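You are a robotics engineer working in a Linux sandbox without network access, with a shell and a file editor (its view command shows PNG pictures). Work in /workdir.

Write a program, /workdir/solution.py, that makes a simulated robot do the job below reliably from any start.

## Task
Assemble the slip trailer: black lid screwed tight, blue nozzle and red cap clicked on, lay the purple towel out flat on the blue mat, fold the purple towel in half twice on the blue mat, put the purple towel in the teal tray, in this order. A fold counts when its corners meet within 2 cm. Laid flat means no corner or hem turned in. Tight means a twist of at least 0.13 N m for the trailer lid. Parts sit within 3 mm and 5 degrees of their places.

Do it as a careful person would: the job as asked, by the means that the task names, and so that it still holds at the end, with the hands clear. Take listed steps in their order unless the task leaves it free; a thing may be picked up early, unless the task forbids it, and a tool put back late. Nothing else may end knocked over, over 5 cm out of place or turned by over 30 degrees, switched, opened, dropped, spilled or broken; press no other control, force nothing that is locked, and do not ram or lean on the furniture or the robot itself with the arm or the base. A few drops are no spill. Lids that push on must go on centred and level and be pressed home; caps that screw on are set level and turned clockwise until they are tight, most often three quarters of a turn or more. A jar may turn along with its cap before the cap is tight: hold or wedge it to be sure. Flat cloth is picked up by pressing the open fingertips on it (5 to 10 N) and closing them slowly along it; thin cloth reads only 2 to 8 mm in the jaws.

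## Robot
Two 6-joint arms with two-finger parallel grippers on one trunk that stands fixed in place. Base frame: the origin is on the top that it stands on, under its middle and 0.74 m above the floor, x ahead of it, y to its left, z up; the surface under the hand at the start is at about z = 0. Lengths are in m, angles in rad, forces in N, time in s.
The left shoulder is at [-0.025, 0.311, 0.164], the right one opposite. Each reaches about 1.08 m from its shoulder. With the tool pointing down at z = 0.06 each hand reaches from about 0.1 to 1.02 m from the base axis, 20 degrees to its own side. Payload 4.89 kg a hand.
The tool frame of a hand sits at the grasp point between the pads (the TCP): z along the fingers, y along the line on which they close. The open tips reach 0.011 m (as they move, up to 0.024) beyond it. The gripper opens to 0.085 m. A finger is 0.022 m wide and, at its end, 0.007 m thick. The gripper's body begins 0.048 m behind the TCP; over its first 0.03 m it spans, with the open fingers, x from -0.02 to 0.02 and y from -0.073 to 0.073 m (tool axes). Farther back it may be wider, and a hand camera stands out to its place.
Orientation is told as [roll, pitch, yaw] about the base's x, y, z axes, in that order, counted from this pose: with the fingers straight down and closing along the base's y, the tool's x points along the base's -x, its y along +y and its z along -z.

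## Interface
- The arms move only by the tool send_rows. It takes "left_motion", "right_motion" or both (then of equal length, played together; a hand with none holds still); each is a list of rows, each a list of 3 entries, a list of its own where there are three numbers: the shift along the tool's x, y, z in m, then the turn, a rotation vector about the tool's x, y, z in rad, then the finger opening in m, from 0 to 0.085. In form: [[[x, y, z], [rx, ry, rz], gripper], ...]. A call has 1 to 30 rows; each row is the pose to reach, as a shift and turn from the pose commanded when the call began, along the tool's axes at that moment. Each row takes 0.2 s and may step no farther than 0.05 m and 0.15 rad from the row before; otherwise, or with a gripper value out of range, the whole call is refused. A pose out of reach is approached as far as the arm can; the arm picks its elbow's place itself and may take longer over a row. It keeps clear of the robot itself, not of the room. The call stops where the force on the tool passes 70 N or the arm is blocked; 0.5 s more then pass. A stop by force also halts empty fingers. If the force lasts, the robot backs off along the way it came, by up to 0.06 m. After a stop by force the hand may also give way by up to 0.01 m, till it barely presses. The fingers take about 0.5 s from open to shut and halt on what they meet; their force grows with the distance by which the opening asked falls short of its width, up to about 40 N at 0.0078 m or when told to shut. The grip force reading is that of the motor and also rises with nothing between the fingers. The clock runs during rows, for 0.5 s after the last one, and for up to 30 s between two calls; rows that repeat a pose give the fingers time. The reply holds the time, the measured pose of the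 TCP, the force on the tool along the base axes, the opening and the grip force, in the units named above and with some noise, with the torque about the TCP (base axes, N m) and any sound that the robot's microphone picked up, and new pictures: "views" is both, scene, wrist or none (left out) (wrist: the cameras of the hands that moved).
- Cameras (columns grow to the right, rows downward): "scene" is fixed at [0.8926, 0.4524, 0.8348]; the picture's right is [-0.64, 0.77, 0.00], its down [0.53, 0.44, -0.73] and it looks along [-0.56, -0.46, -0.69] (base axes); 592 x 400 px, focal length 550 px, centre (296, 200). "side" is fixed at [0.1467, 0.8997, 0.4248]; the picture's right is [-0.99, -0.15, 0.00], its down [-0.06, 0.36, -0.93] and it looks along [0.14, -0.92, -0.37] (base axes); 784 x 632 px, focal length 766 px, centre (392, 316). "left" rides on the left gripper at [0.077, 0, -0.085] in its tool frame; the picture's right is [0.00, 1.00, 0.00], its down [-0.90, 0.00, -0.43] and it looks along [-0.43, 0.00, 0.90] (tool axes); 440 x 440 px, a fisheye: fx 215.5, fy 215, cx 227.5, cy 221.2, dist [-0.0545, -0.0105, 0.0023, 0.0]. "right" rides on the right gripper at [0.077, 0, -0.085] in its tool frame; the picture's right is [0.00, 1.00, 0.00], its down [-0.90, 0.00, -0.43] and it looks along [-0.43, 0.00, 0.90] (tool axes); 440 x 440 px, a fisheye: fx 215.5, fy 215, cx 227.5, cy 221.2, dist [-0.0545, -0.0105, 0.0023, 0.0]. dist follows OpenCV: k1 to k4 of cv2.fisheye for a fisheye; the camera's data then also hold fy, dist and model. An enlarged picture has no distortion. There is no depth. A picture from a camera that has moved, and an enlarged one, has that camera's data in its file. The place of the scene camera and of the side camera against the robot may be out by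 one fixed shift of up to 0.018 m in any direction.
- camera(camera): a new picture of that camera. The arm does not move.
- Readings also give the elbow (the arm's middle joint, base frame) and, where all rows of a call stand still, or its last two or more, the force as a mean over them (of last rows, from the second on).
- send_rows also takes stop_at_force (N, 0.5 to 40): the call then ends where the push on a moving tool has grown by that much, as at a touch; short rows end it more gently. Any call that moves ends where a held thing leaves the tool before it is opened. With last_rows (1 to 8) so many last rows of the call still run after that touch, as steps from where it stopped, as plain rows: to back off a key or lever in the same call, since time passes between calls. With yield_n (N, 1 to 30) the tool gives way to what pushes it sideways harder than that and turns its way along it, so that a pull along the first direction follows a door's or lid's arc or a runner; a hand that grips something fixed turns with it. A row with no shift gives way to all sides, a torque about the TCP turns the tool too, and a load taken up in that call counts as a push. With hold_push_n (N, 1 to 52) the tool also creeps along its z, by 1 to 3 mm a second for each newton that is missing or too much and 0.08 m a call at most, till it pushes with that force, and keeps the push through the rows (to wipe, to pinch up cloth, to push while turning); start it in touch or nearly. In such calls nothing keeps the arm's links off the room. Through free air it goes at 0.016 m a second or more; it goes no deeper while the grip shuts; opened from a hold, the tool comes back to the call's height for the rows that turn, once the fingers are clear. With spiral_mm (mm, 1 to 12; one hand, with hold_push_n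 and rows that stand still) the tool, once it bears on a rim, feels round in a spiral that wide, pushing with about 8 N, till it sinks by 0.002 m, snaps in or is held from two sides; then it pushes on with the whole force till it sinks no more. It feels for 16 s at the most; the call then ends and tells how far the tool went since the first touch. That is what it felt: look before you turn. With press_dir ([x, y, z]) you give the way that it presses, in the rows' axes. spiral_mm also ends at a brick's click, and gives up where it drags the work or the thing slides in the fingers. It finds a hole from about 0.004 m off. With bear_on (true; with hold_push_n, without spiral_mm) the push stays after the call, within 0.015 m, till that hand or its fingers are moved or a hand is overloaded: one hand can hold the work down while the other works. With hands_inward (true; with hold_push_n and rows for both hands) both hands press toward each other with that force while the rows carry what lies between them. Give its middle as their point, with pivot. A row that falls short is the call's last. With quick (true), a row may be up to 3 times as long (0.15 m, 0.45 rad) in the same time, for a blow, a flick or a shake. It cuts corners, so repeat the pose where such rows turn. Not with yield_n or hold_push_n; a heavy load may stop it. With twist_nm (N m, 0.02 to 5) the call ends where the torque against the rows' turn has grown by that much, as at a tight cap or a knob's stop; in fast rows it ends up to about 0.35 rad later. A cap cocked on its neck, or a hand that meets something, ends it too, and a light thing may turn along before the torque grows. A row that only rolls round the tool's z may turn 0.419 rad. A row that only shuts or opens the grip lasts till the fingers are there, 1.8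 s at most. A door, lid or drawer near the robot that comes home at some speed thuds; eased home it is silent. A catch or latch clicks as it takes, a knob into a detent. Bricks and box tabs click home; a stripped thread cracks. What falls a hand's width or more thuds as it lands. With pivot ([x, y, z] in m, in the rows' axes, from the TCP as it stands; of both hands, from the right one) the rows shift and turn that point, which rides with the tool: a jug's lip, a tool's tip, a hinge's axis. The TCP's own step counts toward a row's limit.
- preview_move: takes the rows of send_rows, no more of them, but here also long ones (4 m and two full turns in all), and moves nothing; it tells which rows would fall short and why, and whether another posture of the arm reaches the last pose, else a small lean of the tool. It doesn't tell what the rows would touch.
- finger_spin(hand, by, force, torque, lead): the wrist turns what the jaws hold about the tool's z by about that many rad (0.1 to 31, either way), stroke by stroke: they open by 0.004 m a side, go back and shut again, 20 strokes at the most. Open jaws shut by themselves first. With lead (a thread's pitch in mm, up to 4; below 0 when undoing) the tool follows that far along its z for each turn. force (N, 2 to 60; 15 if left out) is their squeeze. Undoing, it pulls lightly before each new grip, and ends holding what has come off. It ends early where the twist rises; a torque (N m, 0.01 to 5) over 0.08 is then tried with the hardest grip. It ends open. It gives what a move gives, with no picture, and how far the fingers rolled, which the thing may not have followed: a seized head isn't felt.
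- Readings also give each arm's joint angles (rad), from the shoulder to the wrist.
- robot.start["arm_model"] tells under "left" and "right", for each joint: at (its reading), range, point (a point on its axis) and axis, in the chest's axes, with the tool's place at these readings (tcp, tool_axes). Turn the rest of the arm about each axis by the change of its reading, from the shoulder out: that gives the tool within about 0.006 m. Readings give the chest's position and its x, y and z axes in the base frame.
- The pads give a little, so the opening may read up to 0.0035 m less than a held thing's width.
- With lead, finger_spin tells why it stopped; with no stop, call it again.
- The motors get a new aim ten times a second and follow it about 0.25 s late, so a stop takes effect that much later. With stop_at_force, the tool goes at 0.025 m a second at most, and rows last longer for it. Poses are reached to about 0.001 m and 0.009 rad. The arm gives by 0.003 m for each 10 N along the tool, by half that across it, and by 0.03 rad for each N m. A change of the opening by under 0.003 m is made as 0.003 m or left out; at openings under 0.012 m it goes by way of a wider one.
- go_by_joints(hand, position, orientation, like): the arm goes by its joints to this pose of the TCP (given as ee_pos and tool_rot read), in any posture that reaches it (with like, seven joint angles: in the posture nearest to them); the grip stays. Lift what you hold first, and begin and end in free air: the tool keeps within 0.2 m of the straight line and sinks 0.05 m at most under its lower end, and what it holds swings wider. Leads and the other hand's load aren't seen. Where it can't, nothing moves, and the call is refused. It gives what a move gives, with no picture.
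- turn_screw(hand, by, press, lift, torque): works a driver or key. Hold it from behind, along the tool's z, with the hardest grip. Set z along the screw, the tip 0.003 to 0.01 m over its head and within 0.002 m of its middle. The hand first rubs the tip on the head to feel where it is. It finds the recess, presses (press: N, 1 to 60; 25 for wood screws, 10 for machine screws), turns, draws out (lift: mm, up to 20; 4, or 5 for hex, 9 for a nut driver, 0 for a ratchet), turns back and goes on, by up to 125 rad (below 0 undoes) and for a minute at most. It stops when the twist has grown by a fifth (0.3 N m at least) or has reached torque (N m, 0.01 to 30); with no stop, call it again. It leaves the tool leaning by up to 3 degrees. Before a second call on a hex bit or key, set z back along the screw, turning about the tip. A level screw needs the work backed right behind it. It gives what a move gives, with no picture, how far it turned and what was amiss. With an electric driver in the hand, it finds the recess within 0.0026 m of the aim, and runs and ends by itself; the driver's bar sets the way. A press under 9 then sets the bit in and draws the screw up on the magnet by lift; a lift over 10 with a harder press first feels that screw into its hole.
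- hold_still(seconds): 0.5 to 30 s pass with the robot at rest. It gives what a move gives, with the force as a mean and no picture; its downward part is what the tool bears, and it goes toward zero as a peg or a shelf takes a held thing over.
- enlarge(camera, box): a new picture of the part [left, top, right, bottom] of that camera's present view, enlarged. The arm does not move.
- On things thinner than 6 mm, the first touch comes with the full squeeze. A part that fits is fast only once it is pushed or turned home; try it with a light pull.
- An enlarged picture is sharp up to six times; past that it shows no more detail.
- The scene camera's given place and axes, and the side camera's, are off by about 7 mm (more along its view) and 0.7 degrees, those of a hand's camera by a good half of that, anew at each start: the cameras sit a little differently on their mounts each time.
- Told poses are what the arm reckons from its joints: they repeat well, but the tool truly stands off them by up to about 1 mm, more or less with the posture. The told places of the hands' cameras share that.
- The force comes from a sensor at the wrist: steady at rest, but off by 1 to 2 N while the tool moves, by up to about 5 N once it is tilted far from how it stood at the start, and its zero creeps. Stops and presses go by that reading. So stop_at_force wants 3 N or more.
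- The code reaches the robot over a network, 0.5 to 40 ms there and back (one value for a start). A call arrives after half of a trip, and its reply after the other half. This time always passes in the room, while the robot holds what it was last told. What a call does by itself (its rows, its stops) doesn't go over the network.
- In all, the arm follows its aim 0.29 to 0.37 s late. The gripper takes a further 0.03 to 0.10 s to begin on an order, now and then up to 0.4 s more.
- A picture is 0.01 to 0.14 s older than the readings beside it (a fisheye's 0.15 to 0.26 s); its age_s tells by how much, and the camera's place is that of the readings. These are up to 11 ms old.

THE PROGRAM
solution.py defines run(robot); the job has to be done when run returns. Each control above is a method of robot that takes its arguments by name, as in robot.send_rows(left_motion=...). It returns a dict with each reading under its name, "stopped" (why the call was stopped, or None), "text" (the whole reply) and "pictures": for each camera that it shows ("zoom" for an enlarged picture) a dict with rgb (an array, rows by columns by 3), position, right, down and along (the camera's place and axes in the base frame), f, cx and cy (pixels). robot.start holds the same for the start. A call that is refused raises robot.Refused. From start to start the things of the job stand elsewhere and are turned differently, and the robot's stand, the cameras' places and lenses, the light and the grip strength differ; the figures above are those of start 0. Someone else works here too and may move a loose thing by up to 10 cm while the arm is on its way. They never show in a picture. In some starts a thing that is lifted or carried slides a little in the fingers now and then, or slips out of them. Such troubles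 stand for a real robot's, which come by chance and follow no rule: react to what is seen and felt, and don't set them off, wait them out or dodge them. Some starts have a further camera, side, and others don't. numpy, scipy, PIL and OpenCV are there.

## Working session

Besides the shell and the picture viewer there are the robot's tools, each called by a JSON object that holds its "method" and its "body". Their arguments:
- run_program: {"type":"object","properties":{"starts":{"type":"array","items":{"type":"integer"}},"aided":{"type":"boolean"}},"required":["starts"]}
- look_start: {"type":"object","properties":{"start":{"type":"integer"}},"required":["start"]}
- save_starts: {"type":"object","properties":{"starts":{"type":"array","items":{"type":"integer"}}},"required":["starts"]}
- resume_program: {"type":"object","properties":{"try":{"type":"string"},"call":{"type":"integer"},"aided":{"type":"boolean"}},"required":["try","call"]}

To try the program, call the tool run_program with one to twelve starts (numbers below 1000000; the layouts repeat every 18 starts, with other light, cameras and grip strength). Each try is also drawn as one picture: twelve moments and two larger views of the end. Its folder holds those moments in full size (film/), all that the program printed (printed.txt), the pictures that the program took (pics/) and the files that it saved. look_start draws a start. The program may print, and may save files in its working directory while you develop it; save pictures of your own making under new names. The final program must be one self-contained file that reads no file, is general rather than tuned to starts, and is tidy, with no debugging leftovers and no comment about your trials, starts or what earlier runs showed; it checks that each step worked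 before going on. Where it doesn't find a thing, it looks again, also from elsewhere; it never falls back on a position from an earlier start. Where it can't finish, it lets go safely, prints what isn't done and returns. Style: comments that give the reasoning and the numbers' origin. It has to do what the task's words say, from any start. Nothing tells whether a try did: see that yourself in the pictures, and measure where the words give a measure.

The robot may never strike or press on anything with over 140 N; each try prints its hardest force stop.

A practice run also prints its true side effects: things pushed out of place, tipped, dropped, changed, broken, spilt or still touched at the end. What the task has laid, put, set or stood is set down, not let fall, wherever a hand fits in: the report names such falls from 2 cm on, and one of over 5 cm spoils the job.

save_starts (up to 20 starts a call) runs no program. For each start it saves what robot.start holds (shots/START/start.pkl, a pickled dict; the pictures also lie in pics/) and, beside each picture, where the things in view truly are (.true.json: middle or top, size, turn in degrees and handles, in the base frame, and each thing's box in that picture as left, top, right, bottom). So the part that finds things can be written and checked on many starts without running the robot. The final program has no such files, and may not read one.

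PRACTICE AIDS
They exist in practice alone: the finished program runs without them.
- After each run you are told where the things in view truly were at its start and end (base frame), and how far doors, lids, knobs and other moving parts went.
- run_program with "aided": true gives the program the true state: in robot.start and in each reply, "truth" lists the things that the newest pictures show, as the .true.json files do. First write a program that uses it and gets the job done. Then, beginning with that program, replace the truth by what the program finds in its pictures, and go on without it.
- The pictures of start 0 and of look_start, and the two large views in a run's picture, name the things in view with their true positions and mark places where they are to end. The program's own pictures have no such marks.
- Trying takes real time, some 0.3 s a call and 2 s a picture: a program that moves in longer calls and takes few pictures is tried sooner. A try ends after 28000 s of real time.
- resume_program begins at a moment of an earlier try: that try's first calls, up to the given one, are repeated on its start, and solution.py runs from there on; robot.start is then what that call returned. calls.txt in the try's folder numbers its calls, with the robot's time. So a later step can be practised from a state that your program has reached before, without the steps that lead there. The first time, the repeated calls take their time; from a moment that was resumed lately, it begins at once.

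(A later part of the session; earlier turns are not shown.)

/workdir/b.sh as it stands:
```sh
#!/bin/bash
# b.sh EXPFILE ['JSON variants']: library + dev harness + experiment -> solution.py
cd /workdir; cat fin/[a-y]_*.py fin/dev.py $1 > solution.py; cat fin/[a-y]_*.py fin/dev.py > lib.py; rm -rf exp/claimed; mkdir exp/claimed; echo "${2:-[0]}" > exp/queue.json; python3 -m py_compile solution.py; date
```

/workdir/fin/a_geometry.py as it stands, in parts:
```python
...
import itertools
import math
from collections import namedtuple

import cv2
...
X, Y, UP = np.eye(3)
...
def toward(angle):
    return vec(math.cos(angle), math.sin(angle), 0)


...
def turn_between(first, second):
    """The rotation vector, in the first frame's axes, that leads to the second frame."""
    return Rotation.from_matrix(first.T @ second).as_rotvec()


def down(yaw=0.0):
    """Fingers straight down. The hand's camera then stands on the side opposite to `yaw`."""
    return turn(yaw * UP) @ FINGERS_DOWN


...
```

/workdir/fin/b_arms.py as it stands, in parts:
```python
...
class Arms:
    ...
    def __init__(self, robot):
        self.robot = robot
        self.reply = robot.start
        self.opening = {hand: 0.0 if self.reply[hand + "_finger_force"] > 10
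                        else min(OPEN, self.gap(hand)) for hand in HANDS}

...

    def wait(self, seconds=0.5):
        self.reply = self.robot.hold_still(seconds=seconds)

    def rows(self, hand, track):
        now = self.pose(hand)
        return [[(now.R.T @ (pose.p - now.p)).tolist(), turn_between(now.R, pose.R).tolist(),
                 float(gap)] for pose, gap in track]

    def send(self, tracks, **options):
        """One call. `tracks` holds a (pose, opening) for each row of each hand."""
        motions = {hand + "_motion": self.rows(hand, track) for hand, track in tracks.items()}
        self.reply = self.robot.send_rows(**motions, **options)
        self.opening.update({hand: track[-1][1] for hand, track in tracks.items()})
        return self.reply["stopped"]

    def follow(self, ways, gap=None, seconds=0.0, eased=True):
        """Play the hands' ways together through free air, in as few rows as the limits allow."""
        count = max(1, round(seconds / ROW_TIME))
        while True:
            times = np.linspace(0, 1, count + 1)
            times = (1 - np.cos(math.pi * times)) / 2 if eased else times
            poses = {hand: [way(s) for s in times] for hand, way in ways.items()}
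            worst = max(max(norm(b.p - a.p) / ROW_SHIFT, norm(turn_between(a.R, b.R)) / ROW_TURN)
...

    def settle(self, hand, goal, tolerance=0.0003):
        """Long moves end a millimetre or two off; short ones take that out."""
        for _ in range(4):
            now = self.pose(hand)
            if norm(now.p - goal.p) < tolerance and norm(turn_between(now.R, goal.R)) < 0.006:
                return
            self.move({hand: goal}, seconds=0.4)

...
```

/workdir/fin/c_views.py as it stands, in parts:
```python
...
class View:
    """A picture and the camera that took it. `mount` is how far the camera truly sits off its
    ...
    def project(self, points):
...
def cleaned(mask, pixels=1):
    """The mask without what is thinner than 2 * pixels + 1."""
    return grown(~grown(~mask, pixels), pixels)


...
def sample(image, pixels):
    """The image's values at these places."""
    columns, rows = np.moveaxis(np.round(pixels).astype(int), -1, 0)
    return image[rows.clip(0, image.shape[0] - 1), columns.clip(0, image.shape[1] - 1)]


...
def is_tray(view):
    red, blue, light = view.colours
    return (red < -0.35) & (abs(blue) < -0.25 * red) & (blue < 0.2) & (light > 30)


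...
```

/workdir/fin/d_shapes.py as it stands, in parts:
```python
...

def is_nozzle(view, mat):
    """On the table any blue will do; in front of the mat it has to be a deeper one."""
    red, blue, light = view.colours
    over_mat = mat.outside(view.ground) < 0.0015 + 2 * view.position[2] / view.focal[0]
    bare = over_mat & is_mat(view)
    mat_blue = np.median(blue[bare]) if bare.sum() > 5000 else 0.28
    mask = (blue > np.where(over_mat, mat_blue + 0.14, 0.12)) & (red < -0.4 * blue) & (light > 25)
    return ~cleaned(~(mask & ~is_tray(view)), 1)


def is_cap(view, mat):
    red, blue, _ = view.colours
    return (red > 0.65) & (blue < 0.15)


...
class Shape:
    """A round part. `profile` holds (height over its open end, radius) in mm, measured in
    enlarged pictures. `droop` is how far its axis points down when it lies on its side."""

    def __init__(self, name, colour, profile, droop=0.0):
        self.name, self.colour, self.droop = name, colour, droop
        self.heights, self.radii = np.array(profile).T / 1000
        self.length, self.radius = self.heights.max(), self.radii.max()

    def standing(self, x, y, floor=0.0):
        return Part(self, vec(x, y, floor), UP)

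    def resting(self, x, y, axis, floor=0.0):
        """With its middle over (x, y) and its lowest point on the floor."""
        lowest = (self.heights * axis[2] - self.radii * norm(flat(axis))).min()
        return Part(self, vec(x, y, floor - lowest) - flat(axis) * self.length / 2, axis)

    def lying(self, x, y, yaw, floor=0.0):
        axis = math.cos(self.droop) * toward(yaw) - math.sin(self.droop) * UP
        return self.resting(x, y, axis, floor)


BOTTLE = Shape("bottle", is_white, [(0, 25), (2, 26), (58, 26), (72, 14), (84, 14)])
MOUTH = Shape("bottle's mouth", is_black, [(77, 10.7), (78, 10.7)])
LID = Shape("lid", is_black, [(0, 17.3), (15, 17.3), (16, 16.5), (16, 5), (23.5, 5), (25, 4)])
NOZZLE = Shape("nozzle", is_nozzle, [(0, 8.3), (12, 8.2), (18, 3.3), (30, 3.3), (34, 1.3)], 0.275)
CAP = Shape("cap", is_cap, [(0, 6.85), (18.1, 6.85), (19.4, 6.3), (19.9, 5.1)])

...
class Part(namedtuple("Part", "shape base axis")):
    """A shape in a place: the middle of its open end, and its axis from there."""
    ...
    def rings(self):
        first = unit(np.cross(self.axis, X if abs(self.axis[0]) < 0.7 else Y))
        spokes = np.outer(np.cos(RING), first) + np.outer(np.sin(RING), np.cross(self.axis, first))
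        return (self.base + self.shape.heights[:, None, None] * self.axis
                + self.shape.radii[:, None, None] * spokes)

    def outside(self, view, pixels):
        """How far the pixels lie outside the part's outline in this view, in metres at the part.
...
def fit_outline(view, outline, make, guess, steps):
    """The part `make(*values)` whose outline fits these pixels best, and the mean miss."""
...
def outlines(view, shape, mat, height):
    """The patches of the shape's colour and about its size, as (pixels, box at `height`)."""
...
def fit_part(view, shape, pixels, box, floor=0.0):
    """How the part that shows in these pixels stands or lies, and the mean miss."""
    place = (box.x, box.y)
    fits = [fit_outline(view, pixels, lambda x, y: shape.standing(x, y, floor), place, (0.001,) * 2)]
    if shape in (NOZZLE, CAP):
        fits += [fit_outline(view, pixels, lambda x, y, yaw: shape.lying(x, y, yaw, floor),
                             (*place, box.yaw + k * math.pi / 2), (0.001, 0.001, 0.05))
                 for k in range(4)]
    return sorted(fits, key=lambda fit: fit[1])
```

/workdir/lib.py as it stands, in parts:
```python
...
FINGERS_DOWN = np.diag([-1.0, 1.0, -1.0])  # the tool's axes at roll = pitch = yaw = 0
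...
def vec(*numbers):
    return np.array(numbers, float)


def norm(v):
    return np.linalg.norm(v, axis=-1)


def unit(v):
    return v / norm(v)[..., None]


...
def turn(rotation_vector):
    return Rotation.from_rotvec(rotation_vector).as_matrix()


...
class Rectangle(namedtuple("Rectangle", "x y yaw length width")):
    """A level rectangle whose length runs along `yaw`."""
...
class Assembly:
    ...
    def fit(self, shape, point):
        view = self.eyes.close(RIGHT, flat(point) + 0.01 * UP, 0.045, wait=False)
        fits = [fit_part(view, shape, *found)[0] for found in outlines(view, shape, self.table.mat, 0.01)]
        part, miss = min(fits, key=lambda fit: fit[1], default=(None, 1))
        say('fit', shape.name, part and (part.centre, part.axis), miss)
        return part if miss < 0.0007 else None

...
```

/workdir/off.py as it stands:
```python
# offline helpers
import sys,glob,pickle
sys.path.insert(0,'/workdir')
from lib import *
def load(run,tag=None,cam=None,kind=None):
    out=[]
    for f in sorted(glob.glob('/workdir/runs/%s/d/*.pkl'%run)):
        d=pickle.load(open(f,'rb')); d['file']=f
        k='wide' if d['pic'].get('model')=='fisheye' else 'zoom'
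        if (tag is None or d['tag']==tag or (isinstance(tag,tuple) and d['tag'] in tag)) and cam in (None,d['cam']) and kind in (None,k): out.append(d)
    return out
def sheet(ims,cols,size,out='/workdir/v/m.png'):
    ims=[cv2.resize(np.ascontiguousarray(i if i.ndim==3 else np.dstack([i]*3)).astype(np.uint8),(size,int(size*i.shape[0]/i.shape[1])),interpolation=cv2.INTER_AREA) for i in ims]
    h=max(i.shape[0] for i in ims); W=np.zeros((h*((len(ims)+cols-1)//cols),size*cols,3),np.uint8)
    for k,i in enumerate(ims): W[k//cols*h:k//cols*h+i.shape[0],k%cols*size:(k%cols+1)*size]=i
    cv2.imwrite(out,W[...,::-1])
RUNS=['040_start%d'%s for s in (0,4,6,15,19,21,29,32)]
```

View /workdir/v/m.png

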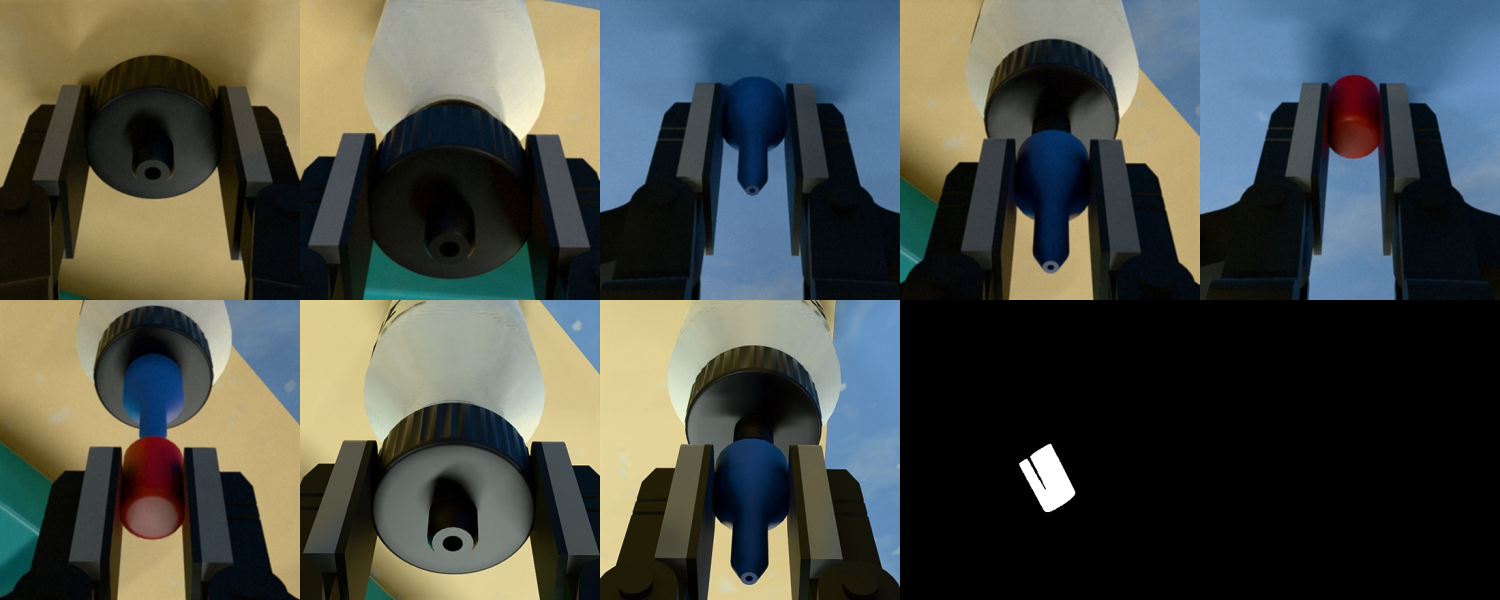

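```bash
cd /workdir && python3 - <<'E'
import re
s=open('fin/d_shapes.py').read()
s=s.replace('''def is_cap(view, mat):
    red, blue, _ = view.colours
    return (red > 0.65) & (blue < 0.15)
''','''def is_cap(view, mat):
    red, blue, _ = view.colours
    return filled((red > 0.65) & (blue < 0.15), view)
''')
s=s.replace('''    return ~cleaned(~(mask & ~is_tray(view)), 1)
''','''    return filled(mask & ~is_tray(view), view)
''')
s=s.replace('''def is_nozzle(view, mat):''','''def filled(mask, view):
    """Highlights cut stripes up to 2 mm wide out of a glossy part's colour: close them."""
    return ~cleaned(~mask, max(1, round(0.0012 * view.focal[0] / view.position[2])))


def is_nozzle(view, mat):''')
s+='''
def fit_edges(view, part, hinge):
    """Where a part that was about here has slid to, and how much of its outline bears that out.

    Between the pads it can only shift across `hinge`, the line on which they close, and tilt
    about it. Highlights and the dark fingers spoil its colours there, so this goes by edges."""
    soft = np.log(cv2.GaussianBlur(view.rgb.astype(np.float32), (0, 0), 1.5) + 10)
    slopes = np.stack(np.gradient(soft, axis=(1, 0)), -1)
    strength = np.einsum("...ci,...cj->...ij", slopes, slopes)
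    shape = part.shape
    count = np.arange(len(shape.heights))
    steps = np.linspace(0, count[-1], 4 * count[-1] + 1)
    dense = Shape(shape.name, None, 1000 * np.column_stack(
        [np.interp(steps, count, shape.heights), np.interp(steps, count, shape.radii)]))

    def slid(across, along, tilt):
        spin = turn(tilt * hinge)
        return Part(shape, part.centre + spin @ (part.base - part.centre) + along * part.axis
                    + across * np.cross(hinge, part.axis), spin @ part.axis)

    def surface(values):
        return view.project(slid(*values)._replace(shape=dense).rings())

    best, spread = np.zeros(3), vec(0.008, 0.008, 0.2)
    for share in (1.0, 0.25, 0.08):
        pixels = surface(best)
        edge = slid(*best).outside(view, pixels.reshape(-1, 2)).reshape(pixels.shape[:2]) > -0.00003
        edge[-1] = True  # the rim of the top face shows too
        normals = unit(np.gradient(pixels, axis=1)[edge][:, ::-1] * vec(1, -1))
        flow = np.array([(surface(best + step) - pixels)[edge] / 0.1 for step in np.diag(0.1 * spread)])
        tries = share * np.array(list(itertools.product(*[np.linspace(-1, 1, n) for n in (33, 33, 9)])))
        found = sample(strength, pixels[edge] + np.tensordot(tries, flow, 1))
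        contrast = np.sqrt(np.einsum("tpij,pi,pj->tp", found, normals, normals).clip(0))
        # An edge counts half at a slope of 0.04 per pixel. Of equal fits the smaller slide wins.
        scores = (contrast / (contrast + 0.04)).mean(axis=1)
        k = np.argmax(scores - 0.03 * norm(best / spread + tries))
        best = best + tries[k] * spread
    return slid(*best), scores[k]

'''
open('fin/d_shapes.py','w').write(s)
E
./b.sh exp/f2.py; python3 - <<'E'
from off import *
import re,time
NAME={'lid':'trailer lid','nozzle':'trailer nozzle','cap':'nozzle cap'}; S={'lid':LID,'nozzle':NOZZLE,'cap':CAP}
DROP={'lid':0.0266,'nozzle':0.0292,'cap':0.0321}
def mounts(run):
    l=[l for l in open('runs/%s/log.txt'%run) if l.startswith('SURVEY')][0]
    return {h:np.array([float(x) for x in re.search("'%s': array\(\[([^\]]*)\]"%h,l).group(1).split(',')]) for h in HANDS}
ims=[]
for run,ns in (('041_start0',('059','076','153','170','254','267')),('041_start2',('061','070','176')),('041_start14',('086','100','201','214'))):
  m=mounts(run)
  for d in load(run):
    if d['file'][-7:-4] not in ns: continue
    L=d['last']; t=d['truth'][NAME[d['tag']]]; R=Rotation.from_euler('xyz',L['right_tool_rot']).as_matrix()@FINGERS_DOWN; p=np.array(L['right_ee_pos'])
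    v=View(d['pic'],m['right']); sh=S[d['tag']]; t0=time.time()
    out=[]
    for off in ((0,0),(0.003,-0.003),(-0.004,-0.002)):
        part=Part(sh,p+R@vec(off[0],0,DROP[d['tag']]+off[1]),-R[:,2])
        f,sc=fit_edges(v,part,R[:,1]); out.append(((R.T@(f.centre-p)*1e3).round(1)[[0,2]].tolist(),round(math.degrees(f.axis@R[:,0]),1),round(sc,2)))
    print(run,d['file'][-7:-4],d['tag'],(R.T@(np.array(t['centre'])-p)*1e3).round(1),t['tilt'],out,round((time.time()-t0)/3,2))
    im=v.rgb.copy()
    for q in v.project(f.rings()).reshape(-1,2): cv2.circle(im,tuple(q.round().astype(int)),1,(0,255,0),-1)
    ims.append(im)
sheet(ims,5,300)
d=[d for d in load('041_start14','cap') if d['file'][-7:-4]=='243'][0]; v=View(d['pic'],mounts('041_start14')['right']); M=Rectangle(.369,.0766,0,.48,.55)
print([fit_part(v,CAP,*f)[0][1] for f in outlines(v,CAP,M,0.01)])
E
```

```text
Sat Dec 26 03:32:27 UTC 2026
041_start0 059 lid [-1.8 -1.1 13.6] 0 [([-0.0, 15.1], 1.9, np.float64(0.79)), ([-0.0, 15.1], 2.1, np.float64(0.79)), ([0.0, 15.1], 2.1, np.float64(0.79))] 0.2
041_start0 076 lid [-2.2 -0.6 10.9] 1 [([-0.2, 12.1], 1.9, np.float64(0.8)), ([-0.1, 12.0], 1.9, np.float64(0.8)), ([-0.2, 12.1], 1.9, np.float64(0.8))] 0.17
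041_start0 153 nozzle [-0.7 -0.5 12.2] 0 [([-1.1, 16.1], -0.7, np.float64(0.76)), ([-1.1, 16.1], -0.7, np.float64(0.76)), ([-1.8, 17.0], -1.2, np.float64(0.77))] 0.18
041_start0 170 nozzle [-1.  -0.4 12.6] 0 [([1.9, 12.3], 1.9, np.float64(0.85)), ([2.0, 12.2], 1.9, np.float64(0.85)), ([1.9, 12.3], 1.9, np.float64(0.85))] 0.16
041_start0 254 cap [-0.3 -1.4 22.1] 0 [([1.1, 22.2], 1.2, np.float64(0.79)), ([3.2, 19.3], 3.8, np.float64(0.8)), ([1.0, 22.4], 1.2, np.float64(0.79))] 0.17
041_start0 267 cap [-0.9 -1.3 22.2] 1 [([1.4, 22.3], 1.7, np.float64(0.88)), ([1.6, 22.1], 1.4, np.float64(0.88)), ([0.5, 23.5], 1.2, np.float64(0.88))] 0.16
041_start2 061 lid [ 1.  -0.2 14.2] 0 [([2.0, 15.6], 7.9, np.float64(0.76)), ([2.0, 15.6], 7.9, np.float64(0.76)), ([2.0, 15.6], 7.9, np.float64(0.76))] 0.16
041_start2 070 lid [ 2.   0.1 15.1] 0 [([1.8, 16.1], 7.1, np.float64(0.69)), ([1.8, 16.1], 7.1, np.float64(0.69)), ([1.7, 16.3], 7.1, np.float64(0.69))] 0.17
041_start2 176 nozzle [ 0.2  0.5 12. ] 0 [([-3.5, 17.7], -2.4, np.float64(0.81)), ([-1.1, 14.4], -0.2, np.float64(0.79)), ([-3.6, 17.6], -1.9, np.float64(0.8))] 0.18
041_start14 086 lid [-1.2  0.2 13.7] 0 [([0.0, 13.4], 8.8, np.float64(0.76)), ([0.1, 13.4], 8.8, np.float64(0.75)), ([-0.7, 12.6], 0.9, np.float64(0.73))] 0.16
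041_start14 100 lid [-0.8  0.4 13.8] 0 [([-0.4, 14.2], 8.1, np.float64(0.72)), ([-0.0, 13.8], 8.6, np.float64(0.72)), ([-0.3, 14.0], 8.1, np.float64(0.72))] 0.15
041_start14 201 nozzle [-1.1 -0.3 12.4] 0 [([-0.1, 10.7], 0.7, np.float64(0.85)), ([1.1, 9.2], 1.9, np.float64(0.85)), ([-0.1, 10.7], 0.7, np.float64(0.85))] 0.16
041_start14 214 nozzle [-1.1  0.3 12. ] 0 [([0.2, 10.3], 0.3, np.float64(0.89)), ([1.4, 8.7], 1.2, np.float64(0.89)), ([0.2, 10.2], 0.3, np.float64(0.89))] 0.17
[np.float64(0.00012322086137007144)]<stdin>:7: SyntaxWarning: invalid escape sequence '\('
```

View /workdir/v/m.png

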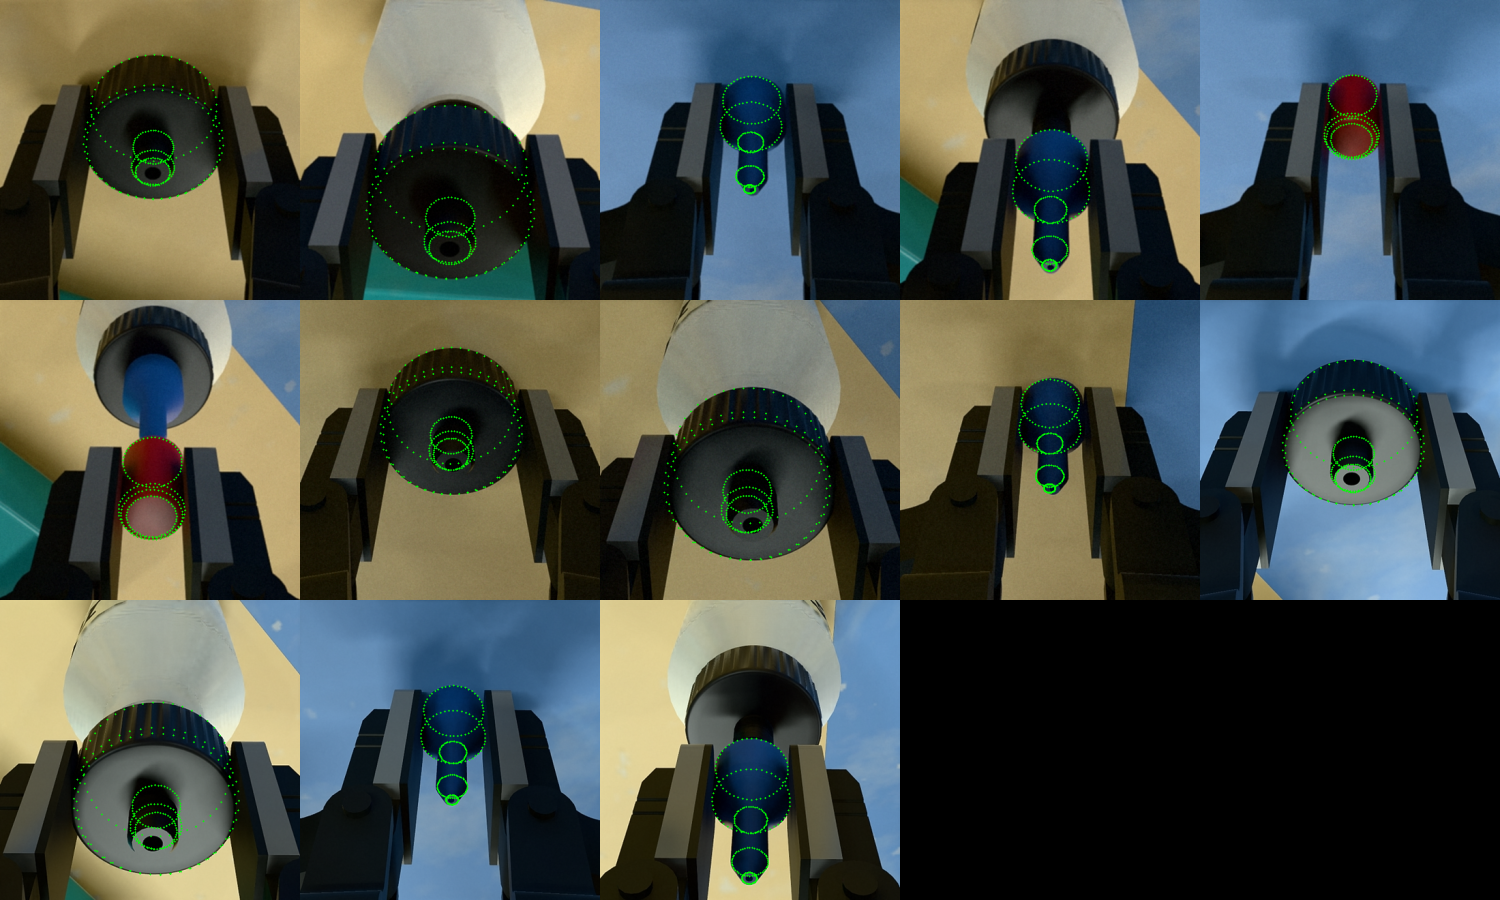

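```bash
cd /workdir && python3 - <<'E'
s=open('fin/d_shapes.py').read()
s=s[:s.index('def fit_edges')].rstrip()+'\n\n\n'
s=s.replace('''    enlarged pictures. `droop` is how far its axis points down when it lies on its side."""

    def __init__(self, name, colour, profile, droop=0.0):
        self.name, self.colour, self.droop = name, colour, droop
''','''    enlarged pictures. `droops` tell how far its axis points down in each way that it can lie."""

    def __init__(self, name, colour, profile, droops=()):
        self.name, self.colour, self.droops = name, colour, droops
''')
s=s.replace('''    def resting(self, x, y, axis, floor=0.0):
        """With its middle over (x, y) and its lowest point on the floor."""
        lowest''','''    def lying(self, x, y, yaw, droop, floor=0.0):
        """With its middle over (x, y) and its lowest point on the floor."""
        axis = math.cos(droop) * toward(yaw) - math.sin(droop) * UP
        lowest''')
s=s.replace('''
    def lying(self, x, y, yaw, floor=0.0):
        axis = math.cos(self.droop) * toward(yaw) - math.sin(self.droop) * UP
        return self.resting(x, y, axis, floor)
''','')
s=s.replace('''(23.5, 5), (25, 4)])''','''(23.5, 5), (25, 4)],
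            droops=(0, 0.62))''').replace('''(34, 1.3)], 0.275)''','''(34, 1.3)],
               droops=(0.275,))''').replace('''(19.9, 5.1)])''','''(19.9, 5.1)], droops=(0,))''')
s=s.replace('''    if shape in (NOZZLE, CAP):
        fits += [fit_outline(view, pixels, lambda x, y, yaw: shape.lying(x, y, yaw, floor),
                             (*place, box.yaw + k * math.pi / 2), (0.001, 0.001, 0.05))
                 for k in range(4)]
    return sorted(fits, key=lambda fit: fit[1])''','''    if fits[0][1] > 0.0003 or shape is not LID:
        fits += [fit_outline(view, pixels, lambda x, y, yaw: shape.lying(x, y, yaw, droop, floor),
                             (*place, box.yaw + k * math.pi / 2), (0.001, 0.001, 0.05))
                 for k in range(4) for droop in shape.droops]
    return sorted(fits, key=lambda fit: fit[1])''')
open('fin/d_shapes.py','w').write(s)

s=open('fin/b_arms.py').read()
s=s.replace('''        self.reply = robot.start
        self.opening''','''        self.reply = robot.start
        self.snaps = 0  # how many the microphone has picked up
        self.opening''')
s=s.replace('''    def wait(self, seconds=0.5):
        self.reply = self.robot.hold_still(seconds=seconds)

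    def rows(self, hand, track):
        now = self.pose(hand)
        return [[(now.R.T @ (pose.p - now.p)).tolist(), turn_between(now.R, pose.R).tolist(),
                 float(gap)] for pose, gap in track]
''','''    def note(self, reply):
        self.reply = reply
        self.snaps += bool(re.search("heard:.*(snap|click)", reply["text"]))
        return reply["stopped"]

    def wait(self, seconds=0.5):
        self.note(self.robot.hold_still(seconds=seconds))

    def rows(self, hand, track):
        now = self.pose(hand)
        turns = np.array([turn_between(now.R, pose.R) for pose, _ in track])
        # The wrist sticks up to 0.009 rad off its aim. Correcting that only shifts the tool.
        turns *= norm(turns).max() > 0.013
        return [[(now.R.T @ (pose.p - now.p)).tolist(), spin.tolist(), float(gap)]
                for (pose, gap), spin in zip(track, turns)]
''')
s=s.replace('''        self.reply = self.robot.send_rows(**motions, **options)
        self.opening.update({hand: track[-1][1] for hand, track in tracks.items()})
        return self.reply["stopped"]
''','''        self.opening.update({hand: track[-1][1] for hand, track in tracks.items()})
        return self.note(self.robot.send_rows(**motions, **options))

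    def roll(self, hand, angle, step=0.4, **options):
        """Turn about the tool's own axis: clockwise, seen from above, with the fingers down."""
        count = math.ceil(abs(angle) / step)
        rows = [[[0, 0, 0], [0, 0, angle * (k + 1) / count], float(self.opening[hand])]
                for k in range(count)]
        return self.note(self.robot.send_rows(**{hand + "_motion": rows}, **options))
''')
s=s.replace('''    def settle(self, hand, goal, tolerance=0.0003):
        """Long moves end a millimetre or two off; short ones take that out."""
        for _ in range(4):
            now = self.pose(hand)
            if norm(now.p - goal.p) < tolerance and norm(turn_between(now.R, goal.R)) < 0.006:
                return
''','''    def settle(self, hand, goal, tolerance=0.0005):
        """Long moves end a millimetre or two off; short ones take that out."""
        for _ in range(3):
            if norm(self.pose(hand).p - goal.p) < tolerance:
                return
''')
open('fin/b_arms.py','w').write(s)
s=open('fin/a_geometry.py').read()
s=s.replace('import math\n','import math\nimport re\n')
open('fin/a_geometry.py','w').write(s)
E
python3 -c "
import math
print(math.atan2(25-16,16.5-4))"
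```

```text
0.6240230529767569
```

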